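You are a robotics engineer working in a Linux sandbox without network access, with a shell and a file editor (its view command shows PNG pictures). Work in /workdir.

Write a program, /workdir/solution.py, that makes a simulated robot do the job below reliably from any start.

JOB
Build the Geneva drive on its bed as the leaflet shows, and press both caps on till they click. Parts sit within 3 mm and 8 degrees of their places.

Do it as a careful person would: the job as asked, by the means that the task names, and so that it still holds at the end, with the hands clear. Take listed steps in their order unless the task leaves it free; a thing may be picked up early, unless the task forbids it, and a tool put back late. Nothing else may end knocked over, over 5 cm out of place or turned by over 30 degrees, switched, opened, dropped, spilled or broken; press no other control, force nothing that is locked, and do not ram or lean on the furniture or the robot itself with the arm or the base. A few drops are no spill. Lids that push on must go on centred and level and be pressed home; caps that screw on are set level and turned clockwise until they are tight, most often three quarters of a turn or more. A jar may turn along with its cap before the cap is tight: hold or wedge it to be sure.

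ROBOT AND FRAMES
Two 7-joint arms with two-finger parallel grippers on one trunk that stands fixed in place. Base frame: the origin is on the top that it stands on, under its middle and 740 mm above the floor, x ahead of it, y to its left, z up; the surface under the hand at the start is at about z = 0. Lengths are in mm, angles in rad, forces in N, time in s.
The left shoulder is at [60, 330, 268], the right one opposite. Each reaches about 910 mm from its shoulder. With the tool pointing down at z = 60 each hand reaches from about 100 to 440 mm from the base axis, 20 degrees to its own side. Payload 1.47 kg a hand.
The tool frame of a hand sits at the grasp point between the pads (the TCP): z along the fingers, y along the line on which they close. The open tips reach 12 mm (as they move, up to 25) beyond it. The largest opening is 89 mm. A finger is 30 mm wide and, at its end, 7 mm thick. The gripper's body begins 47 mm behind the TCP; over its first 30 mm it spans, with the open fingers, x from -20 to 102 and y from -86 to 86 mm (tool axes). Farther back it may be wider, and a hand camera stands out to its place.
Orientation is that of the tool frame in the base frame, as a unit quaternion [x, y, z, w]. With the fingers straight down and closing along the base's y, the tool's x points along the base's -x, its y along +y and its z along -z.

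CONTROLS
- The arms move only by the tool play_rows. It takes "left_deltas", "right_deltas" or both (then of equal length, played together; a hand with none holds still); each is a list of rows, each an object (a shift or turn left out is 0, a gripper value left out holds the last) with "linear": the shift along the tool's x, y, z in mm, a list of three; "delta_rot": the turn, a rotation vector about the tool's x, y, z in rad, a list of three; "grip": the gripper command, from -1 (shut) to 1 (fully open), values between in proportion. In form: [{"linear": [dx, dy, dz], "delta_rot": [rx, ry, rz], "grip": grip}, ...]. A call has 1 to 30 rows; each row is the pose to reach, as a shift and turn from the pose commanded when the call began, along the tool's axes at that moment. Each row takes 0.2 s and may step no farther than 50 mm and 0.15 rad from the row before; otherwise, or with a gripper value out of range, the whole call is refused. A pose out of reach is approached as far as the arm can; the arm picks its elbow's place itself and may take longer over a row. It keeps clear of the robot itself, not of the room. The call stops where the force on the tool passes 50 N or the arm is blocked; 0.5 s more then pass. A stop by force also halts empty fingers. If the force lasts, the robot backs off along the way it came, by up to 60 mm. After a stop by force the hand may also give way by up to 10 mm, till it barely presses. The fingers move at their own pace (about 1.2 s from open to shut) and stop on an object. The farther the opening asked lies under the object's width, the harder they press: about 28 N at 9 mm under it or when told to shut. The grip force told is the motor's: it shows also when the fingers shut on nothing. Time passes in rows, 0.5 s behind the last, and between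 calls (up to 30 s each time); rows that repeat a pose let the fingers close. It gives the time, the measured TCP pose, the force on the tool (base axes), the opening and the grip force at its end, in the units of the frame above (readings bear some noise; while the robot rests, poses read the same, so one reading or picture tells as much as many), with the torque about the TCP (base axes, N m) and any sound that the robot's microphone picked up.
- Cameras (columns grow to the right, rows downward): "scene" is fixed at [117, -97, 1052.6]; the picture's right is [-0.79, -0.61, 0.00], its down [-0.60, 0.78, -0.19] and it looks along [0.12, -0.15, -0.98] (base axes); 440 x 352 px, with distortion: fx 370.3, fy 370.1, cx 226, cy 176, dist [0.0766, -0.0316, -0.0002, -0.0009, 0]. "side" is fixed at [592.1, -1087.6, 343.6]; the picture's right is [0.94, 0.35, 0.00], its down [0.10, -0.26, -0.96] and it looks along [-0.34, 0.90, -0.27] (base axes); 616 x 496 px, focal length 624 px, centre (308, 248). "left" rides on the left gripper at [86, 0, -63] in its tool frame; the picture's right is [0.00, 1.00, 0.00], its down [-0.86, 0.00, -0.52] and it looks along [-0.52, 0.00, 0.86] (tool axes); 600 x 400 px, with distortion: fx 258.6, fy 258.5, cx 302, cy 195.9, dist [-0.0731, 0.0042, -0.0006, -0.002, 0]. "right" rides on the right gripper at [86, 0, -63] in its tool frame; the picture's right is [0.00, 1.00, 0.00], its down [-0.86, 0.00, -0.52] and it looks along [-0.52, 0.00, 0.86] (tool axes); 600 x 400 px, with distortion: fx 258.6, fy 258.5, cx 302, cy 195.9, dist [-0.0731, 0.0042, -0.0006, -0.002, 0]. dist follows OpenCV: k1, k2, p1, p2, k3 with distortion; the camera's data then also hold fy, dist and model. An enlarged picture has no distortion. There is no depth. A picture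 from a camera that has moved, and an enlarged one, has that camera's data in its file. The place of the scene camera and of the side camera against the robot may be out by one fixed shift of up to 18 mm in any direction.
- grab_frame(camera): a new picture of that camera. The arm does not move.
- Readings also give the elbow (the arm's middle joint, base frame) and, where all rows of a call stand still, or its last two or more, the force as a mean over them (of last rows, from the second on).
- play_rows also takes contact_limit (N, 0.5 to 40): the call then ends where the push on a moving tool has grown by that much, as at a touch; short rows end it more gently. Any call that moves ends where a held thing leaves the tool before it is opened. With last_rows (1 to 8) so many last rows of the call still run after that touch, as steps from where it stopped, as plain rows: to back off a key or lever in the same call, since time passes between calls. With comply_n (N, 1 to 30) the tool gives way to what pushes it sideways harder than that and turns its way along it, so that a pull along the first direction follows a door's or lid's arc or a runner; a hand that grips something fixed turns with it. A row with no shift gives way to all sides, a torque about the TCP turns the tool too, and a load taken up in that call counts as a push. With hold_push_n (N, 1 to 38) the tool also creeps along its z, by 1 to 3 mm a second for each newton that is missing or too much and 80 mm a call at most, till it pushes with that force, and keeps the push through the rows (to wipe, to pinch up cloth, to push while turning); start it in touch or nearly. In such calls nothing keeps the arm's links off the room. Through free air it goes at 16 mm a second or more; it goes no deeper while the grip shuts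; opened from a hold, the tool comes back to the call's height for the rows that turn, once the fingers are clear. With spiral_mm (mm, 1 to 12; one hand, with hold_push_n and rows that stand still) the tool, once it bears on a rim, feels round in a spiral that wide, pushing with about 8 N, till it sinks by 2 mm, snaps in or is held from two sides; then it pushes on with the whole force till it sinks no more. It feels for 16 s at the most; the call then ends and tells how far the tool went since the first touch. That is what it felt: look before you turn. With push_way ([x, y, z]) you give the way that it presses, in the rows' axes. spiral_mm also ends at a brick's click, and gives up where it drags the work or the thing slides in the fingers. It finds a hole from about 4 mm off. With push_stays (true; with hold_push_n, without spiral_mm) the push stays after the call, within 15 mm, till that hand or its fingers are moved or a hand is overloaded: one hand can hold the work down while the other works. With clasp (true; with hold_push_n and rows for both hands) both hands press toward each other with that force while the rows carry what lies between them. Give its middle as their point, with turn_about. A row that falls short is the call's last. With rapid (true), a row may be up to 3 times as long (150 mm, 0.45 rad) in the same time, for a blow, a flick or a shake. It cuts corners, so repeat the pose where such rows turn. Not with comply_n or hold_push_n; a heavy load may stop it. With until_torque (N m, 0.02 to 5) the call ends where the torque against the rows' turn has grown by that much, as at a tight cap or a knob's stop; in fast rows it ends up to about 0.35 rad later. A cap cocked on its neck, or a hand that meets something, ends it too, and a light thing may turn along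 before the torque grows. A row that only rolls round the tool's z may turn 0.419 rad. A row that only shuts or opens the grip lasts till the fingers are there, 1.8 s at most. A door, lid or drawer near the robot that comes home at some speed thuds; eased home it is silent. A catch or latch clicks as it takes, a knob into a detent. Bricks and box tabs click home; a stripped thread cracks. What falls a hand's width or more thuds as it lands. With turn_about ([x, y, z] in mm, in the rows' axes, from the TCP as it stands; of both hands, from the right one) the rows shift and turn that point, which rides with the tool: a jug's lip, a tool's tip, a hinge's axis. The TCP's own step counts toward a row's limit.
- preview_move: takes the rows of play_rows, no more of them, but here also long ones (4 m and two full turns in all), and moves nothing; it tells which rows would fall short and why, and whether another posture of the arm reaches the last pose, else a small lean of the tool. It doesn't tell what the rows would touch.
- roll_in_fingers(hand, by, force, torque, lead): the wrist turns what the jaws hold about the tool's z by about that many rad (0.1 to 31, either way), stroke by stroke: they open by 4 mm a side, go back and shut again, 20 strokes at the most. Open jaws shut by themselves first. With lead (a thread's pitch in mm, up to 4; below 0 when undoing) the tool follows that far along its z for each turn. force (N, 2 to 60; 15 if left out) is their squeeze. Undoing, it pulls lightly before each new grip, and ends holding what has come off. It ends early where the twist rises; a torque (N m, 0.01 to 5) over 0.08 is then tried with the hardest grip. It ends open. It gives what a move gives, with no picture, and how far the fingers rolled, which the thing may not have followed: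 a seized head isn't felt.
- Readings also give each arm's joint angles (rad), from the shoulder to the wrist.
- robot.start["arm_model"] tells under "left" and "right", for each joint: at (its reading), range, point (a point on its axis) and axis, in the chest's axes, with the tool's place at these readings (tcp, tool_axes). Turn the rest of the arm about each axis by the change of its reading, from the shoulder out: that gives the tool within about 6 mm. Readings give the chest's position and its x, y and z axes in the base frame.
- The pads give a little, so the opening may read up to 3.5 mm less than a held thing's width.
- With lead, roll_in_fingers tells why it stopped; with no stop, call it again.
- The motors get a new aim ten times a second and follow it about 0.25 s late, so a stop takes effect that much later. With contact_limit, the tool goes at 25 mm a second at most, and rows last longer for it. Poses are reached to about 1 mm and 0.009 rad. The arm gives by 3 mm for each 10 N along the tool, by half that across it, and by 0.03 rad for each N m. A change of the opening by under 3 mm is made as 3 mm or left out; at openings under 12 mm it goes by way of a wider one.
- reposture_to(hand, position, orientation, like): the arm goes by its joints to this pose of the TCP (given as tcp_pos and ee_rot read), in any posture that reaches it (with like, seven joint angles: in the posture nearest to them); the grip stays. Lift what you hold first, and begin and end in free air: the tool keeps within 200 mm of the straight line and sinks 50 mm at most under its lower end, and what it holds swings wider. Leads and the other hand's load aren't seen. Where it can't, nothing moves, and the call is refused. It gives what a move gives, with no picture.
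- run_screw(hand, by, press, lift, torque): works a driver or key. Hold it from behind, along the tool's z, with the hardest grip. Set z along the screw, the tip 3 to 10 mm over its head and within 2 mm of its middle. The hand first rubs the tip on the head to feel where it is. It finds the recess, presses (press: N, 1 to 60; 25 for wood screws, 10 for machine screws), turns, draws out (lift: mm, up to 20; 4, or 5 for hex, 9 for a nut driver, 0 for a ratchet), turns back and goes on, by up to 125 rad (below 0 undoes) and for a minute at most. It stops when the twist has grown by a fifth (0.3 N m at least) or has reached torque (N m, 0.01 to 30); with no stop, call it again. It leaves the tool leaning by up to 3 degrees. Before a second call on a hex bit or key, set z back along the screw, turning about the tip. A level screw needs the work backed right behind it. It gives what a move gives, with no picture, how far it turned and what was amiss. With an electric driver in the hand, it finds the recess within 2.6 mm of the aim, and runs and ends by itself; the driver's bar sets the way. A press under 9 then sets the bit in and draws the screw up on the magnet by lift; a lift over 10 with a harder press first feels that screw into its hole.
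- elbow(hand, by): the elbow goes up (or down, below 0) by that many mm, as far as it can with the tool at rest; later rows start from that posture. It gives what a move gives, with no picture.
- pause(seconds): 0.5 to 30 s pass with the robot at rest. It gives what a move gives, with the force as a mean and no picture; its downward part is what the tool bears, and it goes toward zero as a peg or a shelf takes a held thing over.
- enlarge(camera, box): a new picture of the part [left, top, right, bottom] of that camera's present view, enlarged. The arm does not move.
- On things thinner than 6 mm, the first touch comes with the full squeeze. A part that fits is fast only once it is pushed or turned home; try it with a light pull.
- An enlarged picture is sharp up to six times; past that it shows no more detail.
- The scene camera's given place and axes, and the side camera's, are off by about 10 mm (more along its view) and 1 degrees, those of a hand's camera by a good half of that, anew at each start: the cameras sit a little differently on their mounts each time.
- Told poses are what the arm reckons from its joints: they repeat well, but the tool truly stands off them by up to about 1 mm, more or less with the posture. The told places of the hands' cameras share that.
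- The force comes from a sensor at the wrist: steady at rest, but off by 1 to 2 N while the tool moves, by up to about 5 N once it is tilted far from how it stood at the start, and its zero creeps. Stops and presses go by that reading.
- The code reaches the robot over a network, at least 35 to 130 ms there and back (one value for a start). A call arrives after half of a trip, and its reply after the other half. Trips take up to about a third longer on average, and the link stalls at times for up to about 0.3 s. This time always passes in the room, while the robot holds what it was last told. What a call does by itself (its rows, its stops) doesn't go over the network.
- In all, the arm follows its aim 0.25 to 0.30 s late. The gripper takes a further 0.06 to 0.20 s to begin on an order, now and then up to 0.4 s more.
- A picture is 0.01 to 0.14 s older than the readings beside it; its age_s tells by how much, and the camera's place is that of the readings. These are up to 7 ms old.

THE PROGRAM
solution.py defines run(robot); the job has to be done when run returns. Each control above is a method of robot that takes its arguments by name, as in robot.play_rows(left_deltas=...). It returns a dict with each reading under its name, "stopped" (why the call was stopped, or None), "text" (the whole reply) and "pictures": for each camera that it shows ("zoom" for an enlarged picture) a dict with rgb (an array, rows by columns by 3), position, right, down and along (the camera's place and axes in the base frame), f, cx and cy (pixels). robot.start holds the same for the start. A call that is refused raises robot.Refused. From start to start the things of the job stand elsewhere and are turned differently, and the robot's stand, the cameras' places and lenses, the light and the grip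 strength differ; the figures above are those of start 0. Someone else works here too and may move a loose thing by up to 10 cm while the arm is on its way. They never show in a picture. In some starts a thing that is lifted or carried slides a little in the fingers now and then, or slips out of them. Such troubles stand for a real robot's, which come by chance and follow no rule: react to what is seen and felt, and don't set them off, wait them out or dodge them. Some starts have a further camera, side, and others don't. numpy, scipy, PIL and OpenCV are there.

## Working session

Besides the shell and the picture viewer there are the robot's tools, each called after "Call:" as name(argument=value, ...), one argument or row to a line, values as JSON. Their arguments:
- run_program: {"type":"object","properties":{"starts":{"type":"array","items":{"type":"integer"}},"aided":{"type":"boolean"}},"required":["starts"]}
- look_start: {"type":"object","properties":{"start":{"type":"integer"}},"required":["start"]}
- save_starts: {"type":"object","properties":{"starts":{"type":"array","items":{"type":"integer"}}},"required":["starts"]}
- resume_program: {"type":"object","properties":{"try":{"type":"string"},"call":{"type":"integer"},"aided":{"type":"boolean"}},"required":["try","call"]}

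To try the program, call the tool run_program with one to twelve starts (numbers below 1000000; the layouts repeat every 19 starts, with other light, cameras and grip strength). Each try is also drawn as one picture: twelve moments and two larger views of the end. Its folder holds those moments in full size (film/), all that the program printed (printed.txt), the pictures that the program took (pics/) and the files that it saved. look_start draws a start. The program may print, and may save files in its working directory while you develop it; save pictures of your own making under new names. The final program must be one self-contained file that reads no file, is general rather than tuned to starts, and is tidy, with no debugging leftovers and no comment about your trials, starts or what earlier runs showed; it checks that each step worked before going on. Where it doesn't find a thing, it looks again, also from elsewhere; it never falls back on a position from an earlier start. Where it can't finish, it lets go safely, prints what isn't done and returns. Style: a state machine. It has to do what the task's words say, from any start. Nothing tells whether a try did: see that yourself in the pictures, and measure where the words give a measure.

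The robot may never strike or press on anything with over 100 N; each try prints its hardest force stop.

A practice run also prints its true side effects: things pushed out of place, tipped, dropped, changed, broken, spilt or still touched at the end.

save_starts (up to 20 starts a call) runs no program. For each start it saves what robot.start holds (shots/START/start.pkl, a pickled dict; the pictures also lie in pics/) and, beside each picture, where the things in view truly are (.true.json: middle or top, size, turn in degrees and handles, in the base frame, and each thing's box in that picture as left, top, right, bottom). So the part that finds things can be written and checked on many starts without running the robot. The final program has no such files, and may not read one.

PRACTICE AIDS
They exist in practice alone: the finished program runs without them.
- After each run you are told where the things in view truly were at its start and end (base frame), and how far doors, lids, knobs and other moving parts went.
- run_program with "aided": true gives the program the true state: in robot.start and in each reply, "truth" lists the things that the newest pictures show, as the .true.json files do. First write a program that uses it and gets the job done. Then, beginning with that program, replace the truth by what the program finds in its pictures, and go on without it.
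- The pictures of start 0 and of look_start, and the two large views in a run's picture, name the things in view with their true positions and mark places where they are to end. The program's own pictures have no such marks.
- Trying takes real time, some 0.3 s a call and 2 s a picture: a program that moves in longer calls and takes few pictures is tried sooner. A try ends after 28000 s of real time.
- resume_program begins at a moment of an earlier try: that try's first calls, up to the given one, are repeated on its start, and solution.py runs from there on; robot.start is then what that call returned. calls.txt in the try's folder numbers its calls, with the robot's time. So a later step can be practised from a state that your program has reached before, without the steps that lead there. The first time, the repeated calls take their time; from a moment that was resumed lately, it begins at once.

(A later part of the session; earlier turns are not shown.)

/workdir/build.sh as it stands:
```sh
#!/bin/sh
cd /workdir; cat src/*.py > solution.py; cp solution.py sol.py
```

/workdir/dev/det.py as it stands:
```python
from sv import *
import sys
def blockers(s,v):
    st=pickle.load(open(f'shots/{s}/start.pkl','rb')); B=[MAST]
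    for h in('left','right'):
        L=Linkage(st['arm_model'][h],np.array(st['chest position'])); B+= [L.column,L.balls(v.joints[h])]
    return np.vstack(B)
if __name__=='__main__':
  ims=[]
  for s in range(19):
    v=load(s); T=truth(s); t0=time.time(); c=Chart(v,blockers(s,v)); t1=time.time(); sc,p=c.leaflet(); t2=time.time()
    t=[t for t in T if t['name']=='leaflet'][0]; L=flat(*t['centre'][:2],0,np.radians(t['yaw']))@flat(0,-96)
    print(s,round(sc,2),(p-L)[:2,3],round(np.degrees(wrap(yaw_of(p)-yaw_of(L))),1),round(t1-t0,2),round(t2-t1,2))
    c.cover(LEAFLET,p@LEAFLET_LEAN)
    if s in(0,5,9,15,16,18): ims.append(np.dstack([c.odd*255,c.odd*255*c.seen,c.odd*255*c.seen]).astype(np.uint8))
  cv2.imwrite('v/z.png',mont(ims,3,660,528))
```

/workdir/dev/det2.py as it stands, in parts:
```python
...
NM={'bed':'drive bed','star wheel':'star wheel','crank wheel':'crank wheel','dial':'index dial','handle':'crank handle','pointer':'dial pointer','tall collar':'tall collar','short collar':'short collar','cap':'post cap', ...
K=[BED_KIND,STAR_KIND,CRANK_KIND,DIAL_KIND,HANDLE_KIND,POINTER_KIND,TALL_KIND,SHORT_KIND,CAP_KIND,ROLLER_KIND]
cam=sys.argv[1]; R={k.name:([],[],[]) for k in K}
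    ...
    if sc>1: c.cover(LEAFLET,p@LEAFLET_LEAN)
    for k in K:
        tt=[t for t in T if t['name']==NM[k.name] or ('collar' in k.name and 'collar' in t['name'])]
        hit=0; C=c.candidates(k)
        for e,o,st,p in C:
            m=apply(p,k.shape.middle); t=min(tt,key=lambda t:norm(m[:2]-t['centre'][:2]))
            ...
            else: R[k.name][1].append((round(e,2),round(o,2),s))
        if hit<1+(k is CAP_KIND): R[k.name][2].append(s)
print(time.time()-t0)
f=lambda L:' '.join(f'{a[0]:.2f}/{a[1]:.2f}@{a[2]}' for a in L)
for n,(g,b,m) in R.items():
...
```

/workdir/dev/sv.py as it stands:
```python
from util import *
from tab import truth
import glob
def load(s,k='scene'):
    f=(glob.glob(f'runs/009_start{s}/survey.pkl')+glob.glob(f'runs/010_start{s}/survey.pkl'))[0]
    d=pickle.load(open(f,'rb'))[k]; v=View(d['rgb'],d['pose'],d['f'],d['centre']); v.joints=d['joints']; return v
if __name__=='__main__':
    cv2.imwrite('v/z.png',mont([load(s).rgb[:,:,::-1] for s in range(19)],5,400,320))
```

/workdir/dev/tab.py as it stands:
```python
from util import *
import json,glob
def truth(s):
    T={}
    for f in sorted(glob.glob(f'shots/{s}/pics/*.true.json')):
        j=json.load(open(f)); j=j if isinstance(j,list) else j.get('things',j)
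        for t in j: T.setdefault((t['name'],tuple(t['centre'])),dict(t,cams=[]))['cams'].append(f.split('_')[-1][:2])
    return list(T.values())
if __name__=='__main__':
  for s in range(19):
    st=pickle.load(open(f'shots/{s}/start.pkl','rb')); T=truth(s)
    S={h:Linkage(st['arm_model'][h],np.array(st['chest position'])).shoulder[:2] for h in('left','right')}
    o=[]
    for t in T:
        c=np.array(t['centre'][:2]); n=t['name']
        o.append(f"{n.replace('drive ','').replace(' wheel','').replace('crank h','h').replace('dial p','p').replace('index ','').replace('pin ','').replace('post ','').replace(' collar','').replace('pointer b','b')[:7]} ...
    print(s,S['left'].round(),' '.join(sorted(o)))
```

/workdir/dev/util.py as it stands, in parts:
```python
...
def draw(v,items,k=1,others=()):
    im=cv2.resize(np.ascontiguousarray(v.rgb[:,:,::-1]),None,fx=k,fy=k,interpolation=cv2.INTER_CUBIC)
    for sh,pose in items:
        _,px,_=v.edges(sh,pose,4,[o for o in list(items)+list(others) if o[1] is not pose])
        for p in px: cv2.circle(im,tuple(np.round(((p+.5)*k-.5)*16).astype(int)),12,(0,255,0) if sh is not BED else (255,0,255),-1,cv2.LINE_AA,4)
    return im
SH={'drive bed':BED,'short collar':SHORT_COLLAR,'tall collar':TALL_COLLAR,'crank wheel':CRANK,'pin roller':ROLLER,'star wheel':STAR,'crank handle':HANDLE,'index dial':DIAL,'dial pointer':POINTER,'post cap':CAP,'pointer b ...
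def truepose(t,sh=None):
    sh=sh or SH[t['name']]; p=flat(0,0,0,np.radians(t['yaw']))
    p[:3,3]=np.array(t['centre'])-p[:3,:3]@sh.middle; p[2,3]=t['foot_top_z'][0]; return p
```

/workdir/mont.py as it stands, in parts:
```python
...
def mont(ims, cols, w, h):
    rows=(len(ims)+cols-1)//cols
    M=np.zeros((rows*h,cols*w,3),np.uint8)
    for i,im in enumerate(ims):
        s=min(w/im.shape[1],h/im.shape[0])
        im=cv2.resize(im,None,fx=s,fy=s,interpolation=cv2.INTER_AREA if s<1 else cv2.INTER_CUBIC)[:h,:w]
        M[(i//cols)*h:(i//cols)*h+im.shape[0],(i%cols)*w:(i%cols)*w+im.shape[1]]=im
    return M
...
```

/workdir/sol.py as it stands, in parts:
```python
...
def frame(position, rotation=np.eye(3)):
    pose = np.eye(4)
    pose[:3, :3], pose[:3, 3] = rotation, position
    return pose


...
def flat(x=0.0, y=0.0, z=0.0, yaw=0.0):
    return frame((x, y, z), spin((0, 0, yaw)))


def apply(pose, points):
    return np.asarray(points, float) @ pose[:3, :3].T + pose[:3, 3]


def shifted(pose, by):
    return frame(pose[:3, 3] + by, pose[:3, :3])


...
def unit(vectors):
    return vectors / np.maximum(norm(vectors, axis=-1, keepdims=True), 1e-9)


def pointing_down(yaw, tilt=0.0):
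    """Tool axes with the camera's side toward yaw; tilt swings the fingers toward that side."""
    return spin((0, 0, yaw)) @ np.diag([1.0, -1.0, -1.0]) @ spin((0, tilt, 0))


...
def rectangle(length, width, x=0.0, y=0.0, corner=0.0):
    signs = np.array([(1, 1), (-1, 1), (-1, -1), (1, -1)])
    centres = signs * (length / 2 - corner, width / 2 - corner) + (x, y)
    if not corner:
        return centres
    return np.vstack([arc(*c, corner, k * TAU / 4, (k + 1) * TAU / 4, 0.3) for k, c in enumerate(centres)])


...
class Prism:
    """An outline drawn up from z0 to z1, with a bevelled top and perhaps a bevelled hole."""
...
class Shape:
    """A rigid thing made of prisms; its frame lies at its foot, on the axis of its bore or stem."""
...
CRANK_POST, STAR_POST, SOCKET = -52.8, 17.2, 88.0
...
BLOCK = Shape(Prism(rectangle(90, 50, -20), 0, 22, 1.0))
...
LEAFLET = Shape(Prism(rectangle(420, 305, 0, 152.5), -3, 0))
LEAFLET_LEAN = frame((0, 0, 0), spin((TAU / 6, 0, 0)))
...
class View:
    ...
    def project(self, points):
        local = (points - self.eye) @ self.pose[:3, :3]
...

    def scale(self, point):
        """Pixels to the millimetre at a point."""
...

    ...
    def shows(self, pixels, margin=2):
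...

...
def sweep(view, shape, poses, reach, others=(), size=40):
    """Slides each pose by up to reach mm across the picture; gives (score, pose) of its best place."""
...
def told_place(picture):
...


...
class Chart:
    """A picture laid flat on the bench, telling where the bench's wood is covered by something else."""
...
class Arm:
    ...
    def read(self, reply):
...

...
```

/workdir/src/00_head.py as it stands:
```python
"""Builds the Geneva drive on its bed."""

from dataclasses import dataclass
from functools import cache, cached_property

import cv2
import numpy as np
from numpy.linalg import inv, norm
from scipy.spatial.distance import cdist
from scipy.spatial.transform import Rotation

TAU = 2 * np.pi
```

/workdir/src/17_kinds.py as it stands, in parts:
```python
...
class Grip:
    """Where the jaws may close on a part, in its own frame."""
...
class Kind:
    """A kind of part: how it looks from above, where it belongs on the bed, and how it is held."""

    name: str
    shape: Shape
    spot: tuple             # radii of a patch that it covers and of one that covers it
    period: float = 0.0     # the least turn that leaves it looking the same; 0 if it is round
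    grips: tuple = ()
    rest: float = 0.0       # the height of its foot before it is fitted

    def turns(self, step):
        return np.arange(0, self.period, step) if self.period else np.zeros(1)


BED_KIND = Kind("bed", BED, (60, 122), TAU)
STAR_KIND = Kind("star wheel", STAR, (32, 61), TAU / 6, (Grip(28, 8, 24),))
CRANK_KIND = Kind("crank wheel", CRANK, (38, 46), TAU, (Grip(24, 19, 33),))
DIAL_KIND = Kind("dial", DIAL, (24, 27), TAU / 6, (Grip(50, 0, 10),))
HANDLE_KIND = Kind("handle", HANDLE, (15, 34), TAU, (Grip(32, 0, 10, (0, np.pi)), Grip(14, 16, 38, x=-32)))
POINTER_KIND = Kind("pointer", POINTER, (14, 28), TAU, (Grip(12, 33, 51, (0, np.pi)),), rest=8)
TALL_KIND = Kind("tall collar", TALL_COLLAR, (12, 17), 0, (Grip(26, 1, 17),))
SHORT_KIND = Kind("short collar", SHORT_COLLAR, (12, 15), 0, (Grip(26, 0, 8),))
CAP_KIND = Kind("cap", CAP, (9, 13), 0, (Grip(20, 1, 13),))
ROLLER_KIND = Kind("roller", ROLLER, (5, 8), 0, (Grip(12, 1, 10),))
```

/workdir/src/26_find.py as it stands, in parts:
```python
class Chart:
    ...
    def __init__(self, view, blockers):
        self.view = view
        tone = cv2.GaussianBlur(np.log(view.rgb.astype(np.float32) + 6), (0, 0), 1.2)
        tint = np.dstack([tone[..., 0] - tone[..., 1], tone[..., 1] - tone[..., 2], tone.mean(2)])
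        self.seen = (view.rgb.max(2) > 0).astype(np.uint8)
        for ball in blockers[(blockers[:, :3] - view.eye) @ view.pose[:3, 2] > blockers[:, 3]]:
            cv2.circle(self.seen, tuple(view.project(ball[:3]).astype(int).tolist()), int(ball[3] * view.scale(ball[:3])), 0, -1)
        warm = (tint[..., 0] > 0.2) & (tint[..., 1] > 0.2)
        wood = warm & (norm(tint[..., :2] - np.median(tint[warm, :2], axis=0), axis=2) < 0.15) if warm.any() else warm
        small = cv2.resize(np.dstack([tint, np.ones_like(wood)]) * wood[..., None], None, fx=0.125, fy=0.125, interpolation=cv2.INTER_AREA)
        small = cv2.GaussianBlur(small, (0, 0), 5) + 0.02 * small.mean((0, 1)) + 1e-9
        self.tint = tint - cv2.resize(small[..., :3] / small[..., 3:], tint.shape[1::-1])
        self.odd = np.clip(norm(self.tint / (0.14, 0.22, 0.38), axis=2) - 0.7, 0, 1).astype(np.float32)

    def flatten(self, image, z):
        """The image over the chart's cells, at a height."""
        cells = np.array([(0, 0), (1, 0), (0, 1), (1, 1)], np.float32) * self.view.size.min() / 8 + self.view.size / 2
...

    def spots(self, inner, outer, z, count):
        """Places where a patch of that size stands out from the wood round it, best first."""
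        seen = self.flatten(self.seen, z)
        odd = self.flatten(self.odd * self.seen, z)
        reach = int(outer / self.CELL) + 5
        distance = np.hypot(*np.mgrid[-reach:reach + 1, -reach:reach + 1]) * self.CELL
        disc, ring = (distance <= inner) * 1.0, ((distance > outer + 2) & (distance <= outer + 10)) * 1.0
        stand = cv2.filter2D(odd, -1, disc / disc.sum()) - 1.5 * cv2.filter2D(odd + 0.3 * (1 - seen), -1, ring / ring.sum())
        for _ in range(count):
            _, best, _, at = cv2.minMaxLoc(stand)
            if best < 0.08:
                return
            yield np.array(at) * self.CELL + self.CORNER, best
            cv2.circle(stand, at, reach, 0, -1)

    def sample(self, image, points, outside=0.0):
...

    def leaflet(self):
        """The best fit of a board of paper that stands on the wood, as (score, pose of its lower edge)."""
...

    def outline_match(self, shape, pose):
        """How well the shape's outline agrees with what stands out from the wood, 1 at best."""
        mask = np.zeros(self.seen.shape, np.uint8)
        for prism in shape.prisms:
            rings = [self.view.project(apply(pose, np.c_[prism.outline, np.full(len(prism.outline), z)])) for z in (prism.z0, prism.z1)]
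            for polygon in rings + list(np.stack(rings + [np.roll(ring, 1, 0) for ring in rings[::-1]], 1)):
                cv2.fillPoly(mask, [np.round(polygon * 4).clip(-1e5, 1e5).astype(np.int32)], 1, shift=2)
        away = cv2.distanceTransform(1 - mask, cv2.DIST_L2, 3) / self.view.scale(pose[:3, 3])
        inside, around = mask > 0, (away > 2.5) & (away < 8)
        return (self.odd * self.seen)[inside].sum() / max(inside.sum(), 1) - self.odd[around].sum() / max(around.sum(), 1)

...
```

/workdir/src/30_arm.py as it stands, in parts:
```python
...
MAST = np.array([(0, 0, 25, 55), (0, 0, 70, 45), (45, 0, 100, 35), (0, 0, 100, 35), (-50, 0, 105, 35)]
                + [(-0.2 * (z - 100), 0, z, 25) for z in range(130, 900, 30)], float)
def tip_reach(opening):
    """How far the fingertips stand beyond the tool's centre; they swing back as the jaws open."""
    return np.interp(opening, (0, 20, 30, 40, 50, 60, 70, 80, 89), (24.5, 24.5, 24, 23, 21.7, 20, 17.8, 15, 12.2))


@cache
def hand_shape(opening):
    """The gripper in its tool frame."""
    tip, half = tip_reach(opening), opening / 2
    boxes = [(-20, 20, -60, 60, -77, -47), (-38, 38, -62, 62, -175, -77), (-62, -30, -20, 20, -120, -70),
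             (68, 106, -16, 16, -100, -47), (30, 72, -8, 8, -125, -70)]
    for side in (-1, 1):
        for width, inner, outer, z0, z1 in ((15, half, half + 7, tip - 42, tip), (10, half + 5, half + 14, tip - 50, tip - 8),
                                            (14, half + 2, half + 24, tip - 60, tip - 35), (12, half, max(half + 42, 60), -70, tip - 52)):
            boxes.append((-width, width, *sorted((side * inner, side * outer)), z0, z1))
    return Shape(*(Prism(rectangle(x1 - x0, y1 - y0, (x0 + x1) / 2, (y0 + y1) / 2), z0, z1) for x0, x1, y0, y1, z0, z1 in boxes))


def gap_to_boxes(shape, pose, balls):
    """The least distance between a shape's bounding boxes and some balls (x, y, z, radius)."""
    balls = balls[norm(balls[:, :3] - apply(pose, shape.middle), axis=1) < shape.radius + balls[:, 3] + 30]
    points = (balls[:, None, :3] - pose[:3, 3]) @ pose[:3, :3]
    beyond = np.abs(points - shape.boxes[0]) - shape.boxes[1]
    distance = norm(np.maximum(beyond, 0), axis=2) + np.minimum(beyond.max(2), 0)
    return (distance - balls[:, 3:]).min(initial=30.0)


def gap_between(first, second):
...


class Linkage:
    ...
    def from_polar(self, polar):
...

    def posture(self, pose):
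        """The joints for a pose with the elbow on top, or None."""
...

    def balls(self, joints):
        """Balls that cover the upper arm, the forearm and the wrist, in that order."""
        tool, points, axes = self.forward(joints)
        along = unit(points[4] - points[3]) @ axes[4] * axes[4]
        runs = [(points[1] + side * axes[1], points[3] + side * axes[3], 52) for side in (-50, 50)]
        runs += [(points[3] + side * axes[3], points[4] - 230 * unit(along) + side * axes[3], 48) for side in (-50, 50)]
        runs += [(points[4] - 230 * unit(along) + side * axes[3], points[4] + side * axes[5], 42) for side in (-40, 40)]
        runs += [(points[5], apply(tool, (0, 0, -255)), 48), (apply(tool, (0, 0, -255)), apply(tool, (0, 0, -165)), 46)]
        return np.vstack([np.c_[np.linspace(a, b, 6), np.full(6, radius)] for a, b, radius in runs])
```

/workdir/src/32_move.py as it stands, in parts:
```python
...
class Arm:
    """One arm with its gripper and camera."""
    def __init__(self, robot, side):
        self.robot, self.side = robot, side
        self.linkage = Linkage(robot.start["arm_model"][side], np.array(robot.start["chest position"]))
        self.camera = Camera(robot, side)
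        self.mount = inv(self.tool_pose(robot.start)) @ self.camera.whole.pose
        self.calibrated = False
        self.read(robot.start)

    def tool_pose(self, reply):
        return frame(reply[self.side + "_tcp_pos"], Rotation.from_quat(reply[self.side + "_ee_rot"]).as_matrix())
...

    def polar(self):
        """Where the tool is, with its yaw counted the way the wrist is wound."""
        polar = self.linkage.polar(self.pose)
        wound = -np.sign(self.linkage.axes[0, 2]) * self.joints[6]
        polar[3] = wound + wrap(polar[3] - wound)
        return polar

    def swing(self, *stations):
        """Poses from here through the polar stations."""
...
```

```bash
cd /workdir; python3 - <<'E'
s=open('src/26_find.py').read()
s=s.replace('''        self.odd = np.clip(norm(self.tint / (0.14, 0.22, 0.38), axis=2) - 0.7, 0, 1).astype(np.float32)
''','''        self.odd = np.clip(norm(self.tint / (0.14, 0.22, 0.38), axis=2) - 0.7, 0, 1).astype(np.float32)
        self.hues = {"any": self.odd, "black": self.odd * (self.tint[..., 1] < -0.08),
                     "yellow": self.odd * (self.tint[..., 1] > 0.08) * (self.tint[..., 2] > -0.3)}
''')
s=s.replace('''    def spots(self, inner, outer, z, count):
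        """Places where a patch of that size stands out from the wood round it, best first."""
        seen = self.flatten(self.seen, z)
        odd = self.flatten(self.odd * self.seen, z)
''','''    def spots(self, kind, count):
        """Places where a patch of a part's size and hue stands out from the wood round it, best first."""
        (inner, outer), z = kind.spot, kind.rest + 0.8 * kind.shape.middle[2]
        seen, odd = self.flatten(self.seen, z), self.flatten(self.hues[kind.hue] * self.seen, z)
''').replace("yield np.array(at) * self.CELL + self.CORNER, best","yield np.array(at) * self.CELL + self.CORNER")
s=s[:s.index("    def outline_match")]+'''    def outline_match(self, kind, pose):
        """How well a part's outline agrees with what stands out from the wood, 1 at best."""
        mask = np.zeros(self.seen.shape, np.uint8)
        for prism in kind.shape.prisms:
            rings = [self.view.project(apply(pose, np.c_[prism.outline, np.full(len(prism.outline), z)])) for z in (prism.z0, prism.z1)]
            for polygon in rings + list(np.stack(rings + [np.roll(ring, 1, 0) for ring in rings[::-1]], 1)):
                cv2.fillPoly(mask, [np.round(polygon * 4).clip(-1e5, 1e5).astype(np.int32)], 1, shift=2)
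        away = cv2.distanceTransform(1 - mask, cv2.DIST_L2, 3) / self.view.scale(pose[:3, 3])
        inside, around, odd = mask > 0, (away > 2.5) & (away < 8), self.hues[kind.hue]
        return (odd * self.seen)[inside].sum() / max(inside.sum(), 1) - odd[around].sum() / max(around.sum(), 1)

    def candidates(self, kind, count=4):
        """Likely poses of a kind of part, as (score, pose), best first."""
        found = []
        for place in self.spots(kind, count):
            poses = [flat(*place, kind.rest, yaw) @ flat(*-kind.shape.middle[:2]) for yaw in kind.turns(0.07)]
            edges, pose = sweep(self.view, kind.shape, poses, 3 + 0.6 * (kind.spot[1] - kind.spot[0]))[0]
            found.append(((2 * edges + self.outline_match(kind, pose)) / 3, pose))
        return sorted(found, key=lambda item: -item[0])
'''
open('src/26_find.py','w').write(s)
s=open('src/17_kinds.py').read()
s=s.replace("    rest: float","    hue: str = \"any\"\n    rest: float").replace("rest=8)",'"yellow", rest=8)').replace("(Grip(20, 1, 13),))",'(Grip(20, 1, 13),), "black")').replace("(Grip(12, 1, 10),))",'(Grip(12, 1, 10),), "black")').replace('POINTER, (14, 28)','POINTER, (12, 30)')
open('src/17_kinds.py','w').write(s)
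s=open('dev/det2.py').read()
s=s.replace("TALL_KIND,SHORT_KIND,CAP_KIND,ROLLER_KIND]","CAP_KIND,TALL_KIND,SHORT_KIND,ROLLER_KIND]").replace("for e,o,st,p in C:","for e,p in C:\n            o=0").replace("<38","<(50 if cam=='scene' else 20)").replace("/{a[1]:.2f}","")
s=s.replace("if hit<1+(k is CAP_KIND)","if hit<sum(c.sample(c.seen0,np.array([t['centre']]),s=1)[0]>0 for t in tt if t['name']==NM[k.name])").replace("    for k in K:\n        tt","    c.seen0=c.seen.copy()\n    for k in K:\n        tt").replace("c.sample(c.seen0,np.array([t['centre']]),s=1)[0]>0","(lambda px:v.shows(px,25) and c.seen0[int(px[1]),int(px[0])]>0)(v.project(np.array(t['centre'])))")
open('dev/det2.py','w').write(s)
E
./build.sh; python3 dev/det2.py scene; python3 dev/det2.py right
```

```text
4.98394250869751
bed missed [] yaw bad [] 
  good low 0.67@9 0.67@12 0.68@14 0.69@6 0.73@15 
  bad high 0.48@2 0.43@18 0.39@4 0.37@14 0.35@6
star wheel missed [] yaw bad [] 
  good low 0.71@9 0.75@0 0.75@12 0.75@13 0.75@15 
  bad high 0.38@12 0.37@1 0.37@6 0.36@0 0.35@3
crank wheel missed [] yaw bad [(7, 2.09), (10, 0.95), (17, 2.03)] 
  good low 0.61@14 0.71@15 0.72@18 0.73@3 0.73@4 
  bad high 0.40@2 0.35@9 0.35@13 0.35@17 0.34@0
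dial missed [] yaw bad [] 
  good low 0.81@12 0.84@11 0.85@18 0.86@0 0.86@5 
  bad high 0.47@17 0.45@2 0.43@15 0.42@11 0.41@6
handle missed [] yaw bad [] 
  good low 0.72@7 0.75@12 0.76@9 0.76@11 0.76@14 
  bad high 0.44@1 0.43@12 0.42@9 0.42@17 0.42@18
pointer missed [] yaw bad [(11, 0.23)] 
  good low 0.42@11 0.60@15 0.63@7 0.63@16 0.63@18 
  bad high 0.36@1 0.36@12 0.29@13 0.25@0 0.25@4
cap missed [5, 16] yaw bad [] 
  good low 0.67@5 0.68@0 0.69@17 0.70@15 0.71@0 
  bad high 0.49@7 0.46@13 0.45@0 0.44@14 0.41@13
tall collar missed [] yaw bad [] 
  good low 0.74@6 0.74@12 0.75@1 0.77@17 0.78@5 
  bad high 0.66@16 0.38@4 0.34@17 0.33@4 0.33@8
short collar missed [] yaw bad [] 
  good low 0.71@10 0.72@6 0.72@9 0.73@4 0.74@2 
  bad high 0.68@16 0.43@4 0.40@15 0.39@7 0.38@4
roller missed [] yaw bad [] 
  good low 0.66@2 0.68@7 0.71@14 0.71@15 0.71@17 
  bad high 0.42@13 0.37@12 0.32@11 0.31@7 0.28@9
4.509053945541382
bed missed [2] yaw bad [] 
  good low 0.65@0 0.65@1 0.68@8 0.68@14 0.71@16 
  bad high 0.71@2 0.46@14 0.45@0 0.44@6 0.44@15
star wheel missed [2] yaw bad [] 
  good low 0.36@9 0.70@13 0.73@0 0.73@6 0.74@12 
  bad high 0.71@2 0.36@8 0.36@11 0.36@16 0.36@17
crank wheel missed [] yaw bad [] 
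  good low 0.68@2 0.70@13 0.73@9 0.73@15 0.74@4 
  bad high 0.35@2 0.33@10 0.32@14 0.30@0 0.30@5
dial missed [1, 2, 6] yaw bad [] 
  good low 0.65@12 0.82@17 0.83@0 0.83@9 0.84@5 
  bad high 0.78@2 0.45@16 0.42@3 0.42@7 0.41@1
handle missed [] yaw bad [] 
  good low 0.74@12 0.75@11 0.75@13 0.76@9 0.76@15 
  bad high 0.47@1 0.45@10 0.44@2 0.42@4 0.42@5
pointer missed [] yaw bad [(10, 2.91)] 
  good low 0.52@10 0.59@2 0.65@3 0.67@15 0.68@13 
  bad high 0.35@2 0.35@6 0.34@3 0.33@0 0.33@5
cap missed [2] yaw bad [] 
  good low 0.58@9 0.60@13 0.60@14 0.61@6 0.63@3 
  bad high 0.64@2 0.61@2 0.47@16 0.44@6 0.44@11
tall collar missed [2] yaw bad [] 
  good low 0.67@6 0.75@13 0.77@4 0.77@5 0.77@9 
  bad high 0.75@2 0.63@2 0.47@2 0.44@2 0.43@11
short collar missed [] yaw bad [] 
  good low 0.67@6 0.69@5 0.69@12 0.71@2 0.72@11 
  bad high 0.55@2 0.54@11 0.53@1 0.52@2 0.47@2
roller missed [2, 11] yaw bad [] 
  good low 0.59@5 0.69@1 0.69@3 0.70@12 0.71@0 
  bad high 0.50@2 0.50@2 0.33@9 0.26@6 0.26@7
```

```bash
cd /workdir; cat > dev/det4.py <<'E'
from det import *
ims=[]
for s,cam,n in((16,'scene','post cap'),(11,'scene','dial pointer'),(10,'right','dial pointer'),(5,'scene','post cap'),(2,'right','drive bed')):
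    v=load(s,cam); T=truth(s); c=Chart(v,blockers(s,v))
    for t in T:
        if t['name']==n:
            u=v.project(np.array(t['centre'])); w=70 if n!='drive bed' else 200
            im=draw(v,[(SH[n],truepose(t))]) if n=='drive bed' else v.rgb[:,:,::-1].copy()
            for a in (im,np.dstack([c.hues['black'],c.hues['yellow'],c.odd*c.seen]).astype(np.float32)*255):
                ims.append(cv2.getRectSubPix(a,(2*w,2*w),tuple(u)).astype(np.uint8))
cv2.imwrite('v/z.png',mont([cv2.resize(i,(280,280)) for i in ims],6,280,280))
for s in (2,9,11,3):
    st=pickle.load(open(f'shots/{s}/start.pkl','rb'))
    for h in('left','right'):
        p=frame(st[h+'_tcp_pos'],Rotation.from_quat(st[h+'_ee_rot']).as_matrix()); m=inv(p)@told_place(st['pictures'][h]); print(s,h,m[:3,3],m[:3,2].round(3).tolist(),st[h+'_ee_rot'])
E
python3 dev/det4.py
```

```text
2 left [ 86.4  -0.7 -63. ] [-0.517, -0.0, 0.856] [0.0, 1.0, 0.0, 0.0]
2 right [ 83.5   -0.37 -59.3 ] [-0.517, 0.001, 0.856] [0.001, 1.0, 0.0, 0.0]
9 left [ 86.6  -0.5 -62.9] [-0.517, 0.001, 0.856] [0.0, 1.0, 0.0, 0.0]
9 right [ 89.48  -0.4  -60.68] [-0.516, 0.001, 0.856] [0.001, 1.0, -0.001, 0.001]
11 left [ 85.4   -0.48 -61.1 ] [-0.517, -0.001, 0.856] [-0.002, 1.0, -0.001, 0.0]
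11 right [ 85.93  -0.2  -62.73] [-0.518, -0.001, 0.855] [0.0, 1.0, 0.0, -0.001]
3 left [ 86.3  -0.5 -63.2] [-0.516, 0.001, 0.857] [0.0, 1.0, 0.0, 0.0]
3 right [ 85.7  -0.2 -63. ] [-0.516, 0.0, 0.857] [0.0, 1.0, 0.0, 0.0]
```

View /workdir/v/z.png

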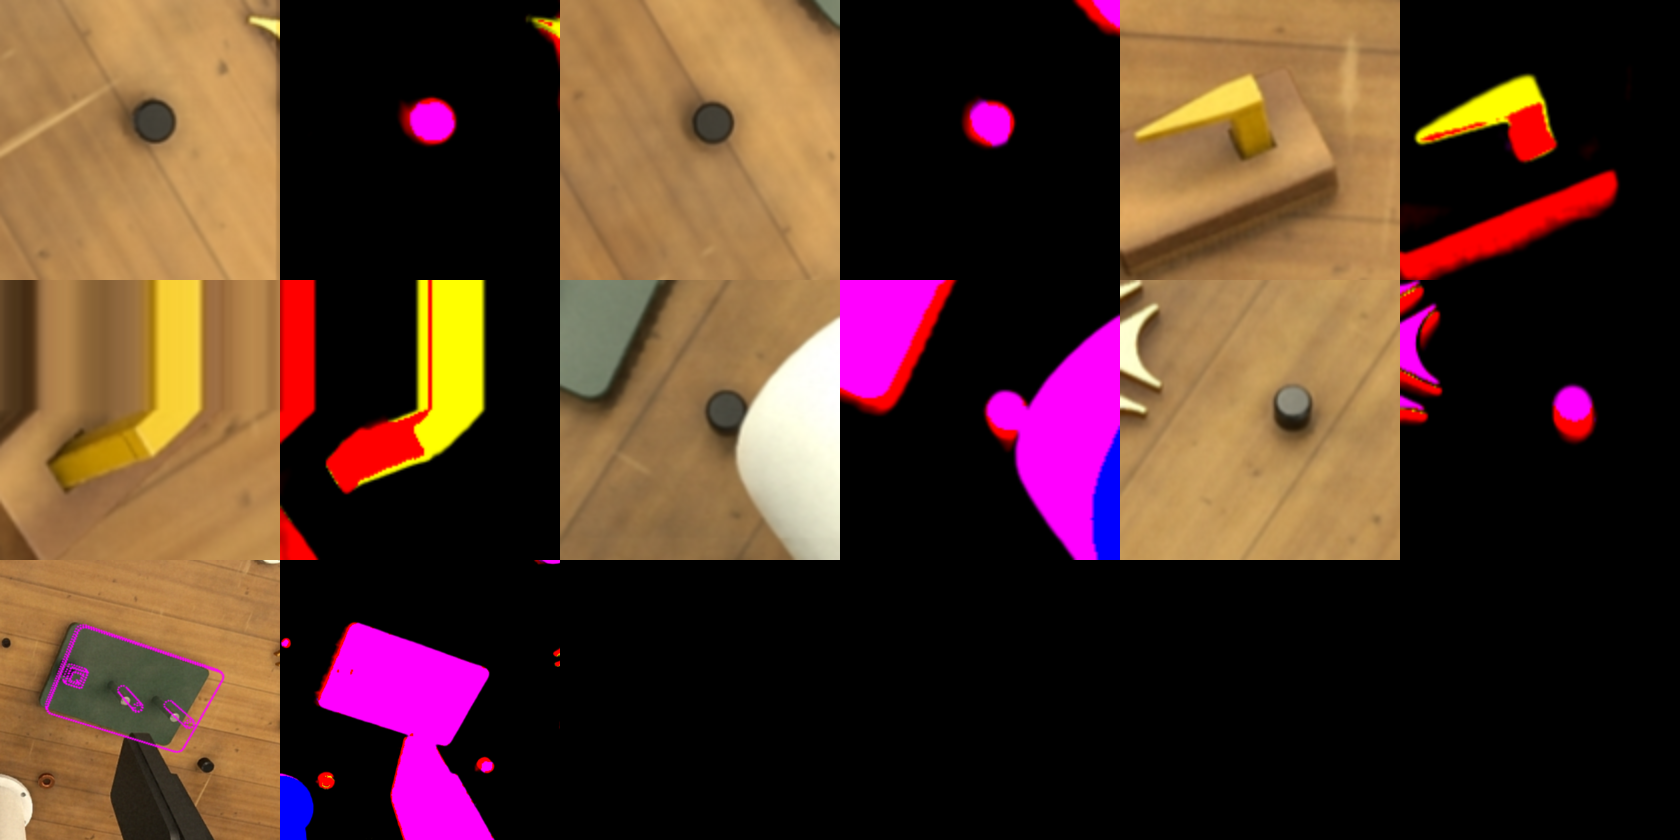

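```bash
cd /workdir; python3 - <<'E'
s=open('src/26_find.py').read()
s=s.replace('''self.odd * (self.tint[..., 1] < -0.08),
                     "yellow": self.odd * (self.tint[..., 1] > 0.08) * (self.tint[..., 2] > -0.3)}''','''self.odd * (self.tint[..., :2].sum(2) < -0.1),
                     "yellow": self.odd * (self.tint[..., 1] - self.tint[..., 0] > 0.2)}''')
s=s.replace("def candidates(self, kind, count=4):","def candidates(self, kind):").replace("self.spots(kind, count):","self.spots(kind, 4 if kind.period else 10):").replace("3 + 0.6 * (kind.spot[1] - kind.spot[0])","min(3 + kind.spot[1] - kind.spot[0], 25)")
open('src/26_find.py','w').write(s)
s=open('src/30_arm.py').read()
s=s.replace("return np.interp(opening, (0, 20, 30, 40, 50, 60, 70, 80, 89), (24.5, 24.5, 24, 23, 21.7, 20, 17.8, 15, 12.2))","return (55 ** 2 - (opening / 2 - 9) ** 2) ** 0.5 - 29.8")
old=s[s.index("@cache\ndef hand_shape"):s.index("def gap_to_boxes")]
new='''def blocks(boxes):
    return Shape(*(Prism(rectangle(x1 - x0, y1 - y0, (x0 + x1) / 2, (y0 + y1) / 2), z0, z1) for x0, x1, y0, y1, z0, z1 in boxes))


@cache
def fingers_shape(opening):
    """The two fingers with their links, in the tool's frame."""
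    tip, half = tip_reach(opening), opening / 2
    links = ((15, half, half + 7, tip - 42, tip), (10, half + 5, half + 14, tip - 50, tip - 8),
             (14, half + 2, half + 24, tip - 60, tip - 35), (12, half, max(half + 42, 60), -70, tip - 52))
    return blocks((-width, width, *sorted((side * inner, side * outer)), z0, z1)
                  for side in (-1, 1) for width, inner, outer, z0, z1 in links)


@cache
def hand_shape(opening):
    """The whole gripper with its camera."""
    body = blocks([(-20, 20, -60, 60, -77, -47), (-38, 38, -62, 62, -175, -77), (-62, -30, -20, 20, -120, -70),
                   (68, 106, -16, 16, -100, -47), (30, 72, -8, 8, -125, -70)])
    return Shape(*body.prisms, *fingers_shape(opening).prisms)


'''
s=s.replace(old,new)
open('src/30_arm.py','w').write(s)
s=open('src/17_kinds.py').read()
s+='''BLOCK_KIND = Kind("pointer block", BLOCK, (25, 52), TAU)
'''
open('src/17_kinds.py','w').write(s)
E
cat > src/40_bench.py <<'E'


# ------------------------------------------------------------------ what is known of the bench


class Thing:
    """A thing with its pose on what carries it: the bench (None), another thing, or an arm."""

    def __init__(self, kind, base=None, seat=None, depth=0.0):
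        self.kind, self.shape = kind, kind.shape
        self.base, self.seat, self.depth = base, seat, depth    # where it belongs, and how far it slides on
        self.carrier, self.local, self.doubt = None, None, 0.0
        self.fitted = False

    @property
    def known(self):
        return self.local is not None

    @property
    def pose(self):
        return self.local if self.carrier is None else self.carrier.pose @ self.local

    @property
    def middle(self):
        return apply(self.pose, self.shape.middle)

    @property
    def home(self):
        return self.base.pose @ self.seat

    def put(self, pose, carrier=None, doubt=0.0):
        self.carrier, self.doubt = carrier, doubt
        self.local = pose if carrier is None else inv(carrier.pose) @ pose

    def forget(self):
        self.carrier, self.local, self.fitted = None, None, False

    def balls(self, margin):
        return np.c_[apply(self.pose, self.shape.cloud), np.full(len(self.shape.cloud), margin + self.doubt)]


class Bench:
    """The bed, the parts in the leaflet's order, and what else is in the arms' way."""

    def __init__(self, arms):
        self.arms = arms
        self.bed, self.block, self.leaflet = Thing(BED_KIND), Thing(BLOCK_KIND), None
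        crank = Thing(CRANK_KIND, self.bed, flat(CRANK_POST, 0, 23), 53)
        star = Thing(STAR_KIND, self.bed, flat(STAR_POST, 0, 32), 44)
        self.parts = [Thing(SHORT_KIND, self.bed, flat(CRANK_POST, 0, 15), 61),
                      Thing(TALL_KIND, self.bed, flat(STAR_POST, 0, 15), 61),
                      crank, Thing(ROLLER_KIND, crank, flat(-35, 0, 8), 12), star,
                      Thing(HANDLE_KIND, crank, flat(0, 0, 33), 20), Thing(DIAL_KIND, star, flat(0, 0, 24), 20),
                      Thing(POINTER_KIND, self.bed, flat(SOCKET, 0, 15), 15),
                      Thing(CAP_KIND, self.bed, flat(CRANK_POST, 0, 66.5), 9.5),
                      Thing(CAP_KIND, self.bed, flat(STAR_POST, 0, 66.5), 9.5)]

    def things(self, but=()):
        """The things whose places are known and that no hand holds."""
        return [thing for thing in (self.bed, self.block, *self.parts)
                if thing.known and not isinstance(thing.carrier, Arm) and thing not in but]

    @property
    def cruise(self):
        """The height above which nothing stands on the bench but the leaflet."""
        return max([76] + [apply(thing.pose, thing.shape.corners)[:, 2].max() for thing in self.things()]) + 12

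    def fixtures(self, arm):
        """Balls round what is tall: the mast, the other arm and the leaflet."""
        balls = [MAST] + [other.balls() for other in self.arms if other is not arm]
        if self.leaflet is not None:
            face = apply(LEAFLET_LEAN, [(x, y, -6) for x in np.linspace(-205, 205, 22) for y in np.linspace(10, 300, 16)])
            rear = [(x, y, z) for x in np.linspace(-190, 190, 7) for y in (170, 240, 310, 380) for z in (50, 130, 210)]
            balls += [np.c_[apply(self.leaflet.pose, face), np.full(len(face), 14 + self.leaflet.doubt)],
                      np.c_[apply(self.leaflet.pose, rear), np.full(len(rear), 50 + self.leaflet.doubt)]]
        return np.vstack(balls)

    def room(self, arm, touching=()):
        """The space round an arm; it may come right up to the things in touching."""
        return Room(arm, self.fixtures(arm),
                    [thing.balls(0 if thing in touching else 2.5) for thing in self.things()])


class Room:
    """Tells which poses an arm can take without touching anything."""

    def __init__(self, arm, fixtures, things):
        self.arm, self.linkage, self.fixtures = arm, arm.linkage, fixtures
        self.solid = np.vstack([fixtures, arm.linkage.column, *things])

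    def gap(self, tool, opening, held=None):
        """The least distance from the hand, and what it holds, to anything else."""
        bodies = [(hand_shape(round(opening)), tool)] + ([(held.shape, tool @ held.local)] if held else [])
        return min(min(gap_to_boxes(shape, pose, self.solid), apply(pose, shape.corners)[:, 2].min())
                   for shape, pose in bodies)

    def reaches(self, tool, spare=0.0):
        """Whether the arm gets there, with that much to spare both ways, and its links stay clear."""
        outward = unit((tool[:3, 3] - self.linkage.shoulder) * (1, 1, 0))
        for shift in {-spare, spare}:
            joints = self.linkage.posture(shifted(tool, shift * outward))
            if joints is None or gap_between(self.linkage.balls(joints), self.fixtures) < 5:
                return False
        return True

    def rate(self, tool, opening, rise):
        """How good a pose is to go straight down to from rise above it; None if it won't do."""
        above = [shifted(tool, (0, 0, height)) for height in (8, rise / 2, rise)]
        wrist = abs(self.linkage.polar(tool)[3])
        if wrist > 2.7 or self.gap(tool, opening) < 0.5 or not (self.reaches(tool, 12) and self.reaches(above[2], 12)):
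            return None
        gap = min(self.gap(pose, opening) for pose in above)
        return min(gap, 9) - 0.6 * wrist ** 2 if gap > 0.5 else None

    def route(self, goal, opening, held=None):
        """Poses that lead clear of everything from the arm's place to the goal, or None."""
        start, end = self.arm.polar(), self.linkage.polar(goal)
        low = max(start[2], end[2])
        for height in sorted({low, low + 50, *(z for z in (250, 340, 420) if z > low)}):
            for farthest in (1000, 560, 440, 320):
                stations = [np.r_[at[0], np.clip(at[1], 0 if height == low else 250, farthest), height, at[3:]] for at in (start, end)]
                poses = self.arm.swing(*stations, end)
                least = min(self.gap(self.arm.pose, opening, held) - 0.5, self.gap(goal, opening, held) - 0.5, 8)
                if all(self.gap(pose, opening, held) >= least for pose in poses) and all(
                        self.reaches(pose) or norm(pose[:3, 3] - self.arm.pose[:3, 3]) < 100
                        or abs(self.linkage.polar(pose)[3]) > 2.7 for pose in poses):
                    return poses
        return None


# ------------------------------------------------------------------ choosing a grasp

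TILTS = ((0,), (0.2, -0.2), (0.37, -0.37), (0.55,), (0.72,), (0.9,))
PLAY = 11.0     # how much wider than a part the jaws open round it


def grasp_pose(grip, yaw, tilt):
    """The tool in a part's frame, with the fingers' lowest corner just above the grip's low end."""
    side = -1 if tilt < 0 else 1
    lead = min(15 * np.cos(tilt), 0.3 * (grip.high - grip.low) / max(abs(np.tan(tilt)), 1e-6))
    corner = np.array([grip.x - side * lead * np.cos(yaw), -side * lead * np.sin(yaw), grip.low + 1.5])
    axes = pointing_down(yaw, tilt)
    return frame(corner - axes @ (-15 * side, 0, tip_reach(grip.width)), axes)


def twins(kind, pose):
    """All the poses in which a part looks as it does in the given one."""
    return [pose @ flat(yaw=yaw) for yaw in np.arange(0, TAU - 0.01, kind.period or TAU / 24)]


@dataclass
class Plan:
    """An arm, its grasp in the part's frame, and the pose in which the part is to be left."""

    arm: Arm
    grip: Grip
    grasp: np.ndarray
    goal: np.ndarray
    merit: float


def best_goal(room, goals, grasp, grip, cruise):
    """The best of the goals to bring a held part down to, as (merit, goal), or None."""
    rated = [(room.rate(goal @ grasp, grip.width + PLAY, cruise - goal[2, 3]), goal) for goal in goals]
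    return max((item for item in rated if item[0] is not None), key=lambda item: item[0], default=None)


def plan_move(bench, part, goals, arms):
    """The best way to take the part to one of the goals, tilting no more than need be; or None."""
    rooms = [(bench.room(arm, [part]), bench.room(arm, [t for t in bench.things() if t.fitted or t is bench.bed], part)) for arm in arms]
    for tilts in TILTS:
        for (here, there), grip in product(rooms, part.kind.grips):
            picks = [(here.rate(part.pose @ grasp, grip.width + PLAY, bench.cruise - part.pose[2, 3]), grasp)
                     for grasp in (grasp_pose(grip, yaw, tilt) for tilt in tilts for yaw in grip.yaws)]
            picks = sorted((pick for pick in picks if pick[0] is not None), key=lambda pick: -pick[0])
            plans = []
            for merit, grasp in picks:
                end = best_goal(there, goals, grasp, grip, bench.cruise)
                if end:
                    plans.append(Plan(here.arm, grip, grasp, end[1], merit + end[0]))
                if len(plans) * len(goals) >= 16:
                    break
            if plans:
                return max(plans, key=lambda plan: plan.merit)
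    return None
E
sed -i 's/^from functools.*/&\nfrom itertools import product/' src/00_head.py
python3 - <<'E'
s=open('/workdir/src/40_bench.py').read()
s=s.replace('''    def room(self, arm, touching=()):
        """The space round an arm; it may come right up to the things in touching."""
        return Room(arm, self.fixtures(arm),
                    [thing.balls(0 if thing in touching else 2.5) for thing in self.things()])''','''    def room(self, arm, touching=(), without=()):
        """The space round an arm; it may come right up to the bed's things and to those in touching."""
        return Room(arm, self.fixtures(arm), [thing.balls(0 if thing.fitted or thing in (self.bed, *touching) else 2.5)
                                              for thing in self.things(without)])''')
s=s.replace("bench.room(arm, [t for t in bench.things() if t.fitted or t is bench.bed], part))","bench.room(arm, without=[part]))")
s=s.replace("self.bed, self.block, self.leaflet = Thing(BED_KIND), Thing(BLOCK_KIND), None","self.bed, self.block, self.leaflet = Thing(BED_KIND), Thing(BLOCK_KIND), Thing(LEAFLET_KIND)").replace("if self.leaflet is not None:","if self.leaflet.known:")
s=s.replace("balls = [MAST] + [other.balls() for other in self.arms if other is not arm]","balls = [MAST] + [other.balls(other.parked) for other in self.arms if other is not arm]")
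open('/workdir/src/40_bench.py','w').write(s)
s=open('/workdir/src/17_kinds.py').read()
s+='LEAFLET_KIND = Kind("leaflet", LEAFLET, (0, 0), TAU)\n'
open('/workdir/src/17_kinds.py','w').write(s)
s=open('/workdir/src/32_move.py').read()
s=s.replace('''        self.calibrated = False
''','''        self.calibrated = False
        self.rest = self.linkage.from_polar(np.r_[np.sign(self.linkage.shoulder[1]) * TAU / 4, 400, 420, 0, 0, 0, 0])
        self.parked = self.linkage.posture(self.rest)
''').replace('''    def polar(self):''','''    def balls(self, joints):
        return np.vstack([self.linkage.column, self.linkage.balls(joints)])

    def polar(self):''')
open('/workdir/src/32_move.py','w').write(s)
E
./build.sh; cat > dev/pl.py <<'E'
from util import *
from tab import truth
import sys
class FR:
    def __init__(s,st): s.start=st
NM={'bed':'drive bed','star wheel':'star wheel','crank wheel':'crank wheel','dial':'index dial','handle':'crank handle','pointer':'dial pointer','tall collar':'tall collar','short collar':'short collar','cap':'post cap','roller':'pin roller'}
def mypose(t,kind):
    p=flat(0,0,0,np.radians(t['yaw'])+np.pi*(kind in(CRANK_KIND,HANDLE_KIND))); p[:3,3]=np.array(t['centre'])-p[:3,:3]@kind.shape.middle; p[2,3]=kind.rest; return p
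def setup(s):
    r=FR(pickle.load(open(f'shots/{s}/start.pkl','rb'))); arms=[Arm(r,h) for h in('right','left')]; B=Bench(arms); T=truth(s)
    for th in [B.bed]+B.parts:
        t=[t for t in T if t['name']==NM[th.kind.name]][0]; T.remove(t); th.put(mypose(t,th.kind))
    B.block.put(shifted(B.parts[7].pose,(0,0,-8)))
    t=min([t for t in T if t['name']=='leaflet'],key=lambda t:norm(t['centre'])); B.leaflet.put(flat(*t['centre'][:2],0,np.radians(t['yaw']))@flat(0,-96),doubt=4)
    return B,arms
if __name__=='__main__':
  for s in map(int,sys.argv[1:]):
    B,arms=setup(s); o=[]; t0=time.time()
    for p in B.parts:
        pl=plan_move(B,p,twins(p.kind,p.home),arms)
        if pl is None: o.append(p.kind.name[:5]+':NONE')
        else:
            a=pl.arm; tilt=np.degrees(a.linkage.polar(p.pose@pl.grasp)[5])
            h1=shifted(p.pose@pl.grasp,(0,0,B.cruise-p.pose[2,3])); h2=shifted(pl.goal@pl.grasp,(0,0,B.cruise-pl.goal[2,3]))
            a.pose=a.rest; a.joints=a.parked; r1=B.room(a).route(h1,89)
            a.pose=h1; a.joints=a.linkage.posture(h1); p.put(h1@inv(pl.grasp),a); r2=B.room(a).route(h2,pl.grip.width,p)
            o.append(f"{p.kind.name[:5]}:{a.side[0]}{tilt:.0f}/{pl.merit:.0f}"+('k' if pl.grip.x else '')+('' if r1 else '!1')+('!2' if not r2 else f'^{max(q[2,3] for q in r2):.0f}' if max(q[2,3] for q in r2)>max(h1[2,3],h2[2,3])+1 else ''))
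        p.put(p.home,p.base); p.fitted=True
    print(s,' '.join(o),f'{time.time()-t0:.0f}s',flush=True)
E
(python3 dev/pl.py 0 1 2 3 4 5 6 7 8 9 > /tmp/a.txt 2>&1 & python3 dev/pl.py 10 11 12 13 14 15 16 17 18 > /tmp/b.txt 2>&1; wait; cat /tmp/a.txt /tmp/b.txt)
```

```text
0 short:r0/15 tall :r11/13 crank:r0/13 rolle:r0/13 star :r0/14 handl:l0/13 dial:r0/15 point:r-21/12 cap:r0/14 cap:r0/14 7s
1 short:r-21/14 tall :r0/14 crank:r0/12 rolle:r-21/11 star :r0/14 handl:r0/12 dial:r0/15 point:r0/13 cap:r0/14 cap:r0/14 6s
2 short:NONE tall :r0/14 crank:r0/14 rolle:r0/13 star :r0/14 handl:r0/14k dial:r0/15 point:r0/12 cap:r0/14 cap:r0/14 4s
3 short:r0/15 tall :l0/15 crank:l0/14 rolle:r0/12 star :r0/14 handl:l0/12 dial:r0/15 point:r0/13 cap:r0/14 cap:r0/15 4s
4 short:r11/16 tall :r0/14 crank:r0/12 rolle:r0/13 star :r32/14 handl:r0/14 dial:r0/15 point:r0/14 cap:r0/14 cap:l0/15 6s
5 short:l11/16 tall :r0/15 crank:r0/13 rolle:l0/14 star :r0/14 handl:r0/13k dial:r0/15 point:r0/11 cap:l0/14 cap:r0/15 4s
6 short:r0/15 tall :l0/15 crank:r0/13 rolle:r0/14 star :r-11/14 handl:l0/13 dial:r-11/16 point:l52/14 cap:r0/15 cap:l0/14 8s
7 short:r0/15 tall :l0/14 crank:r0/15 rolle:r0/13 star :NONE handl:r0/12 dial:r0/15 point:r0/14 cap:r21/14 cap:r0/15 6s
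8 short:r0/15 tall :r0/14 crank:r0/15 rolle:r0/13 star :r21/14 handl:r0/13 dial:r0/15 point:r0/14 cap:r0/14 cap:l0/15 4s
9 short:r0/15 tall :r0/14 crank:r0/12 rolle:l0/13 star :r-11/14 handl:r0/12k dial:r0/15 point:r0/7 cap:r0/15 cap:r0/14 4s
10 short:r0/15 tall :r0/15 crank:l0/12 rolle:l11/14 star :r0/14 handl:r0/14 dial:r0/15 point:l0/12 cap:r0/15 cap:r0/15 4s
11 short:r0/15 tall :r11/14 crank:r0/13 rolle:r0/13 star :r41/14 handl:r0/13 dial:r0/15 point:r0/14 cap:r0/14 cap:r0/15 5s
12 short:l0/15 tall :r0/14 crank:r0/12 rolle:l11/14 star :r0/14 handl:r0/12 dial:r0/15 point:r0/12 cap:l11/14 cap:r-11/15 4s
13 short:r0/15 tall :r0/15 crank:l21/14!1 rolle:l0/14 star :r0/14 handl:l0/14 dial:r0/15 point:r0/12 cap:r0/14 cap:r0/15 5s
14 short:r0/15 tall :r0/14 crank:r-21/11!2 rolle:r0/13 star :r0/14 handl:r-11/11 dial:r0/15 point:r-11/13 cap:r0/14 cap:r0/14 4s
15 short:r0/15 tall :l0/14 crank:r0/14 rolle:r0/13 star :r0/14 handl:r32/11k dial:r0/15 point:r0/12 cap:r21/14 cap:r11/14 5s
16 short:r0/15 tall :r0/14 crank:r0/13 rolle:r0/14 star :r11/14 handl:r0/14 dial:r0/15 point:r0/14 cap:r0/14 cap:r0/15 4s
17 short:r0/15 tall :r0/14 crank:r0/14 rolle:r0/13 star :l32/14 handl:r0/14 dial:r0/15 point:r0/14 cap:r0/14 cap:r0/15 5s
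18 short:r0/15 tall :r0/14 crank:r0/13 rolle:r0/13 star :r0/14 handl:r0/12 dial:r0/15 point:r0/13 cap:r0/14 cap:r0/15 3s
```

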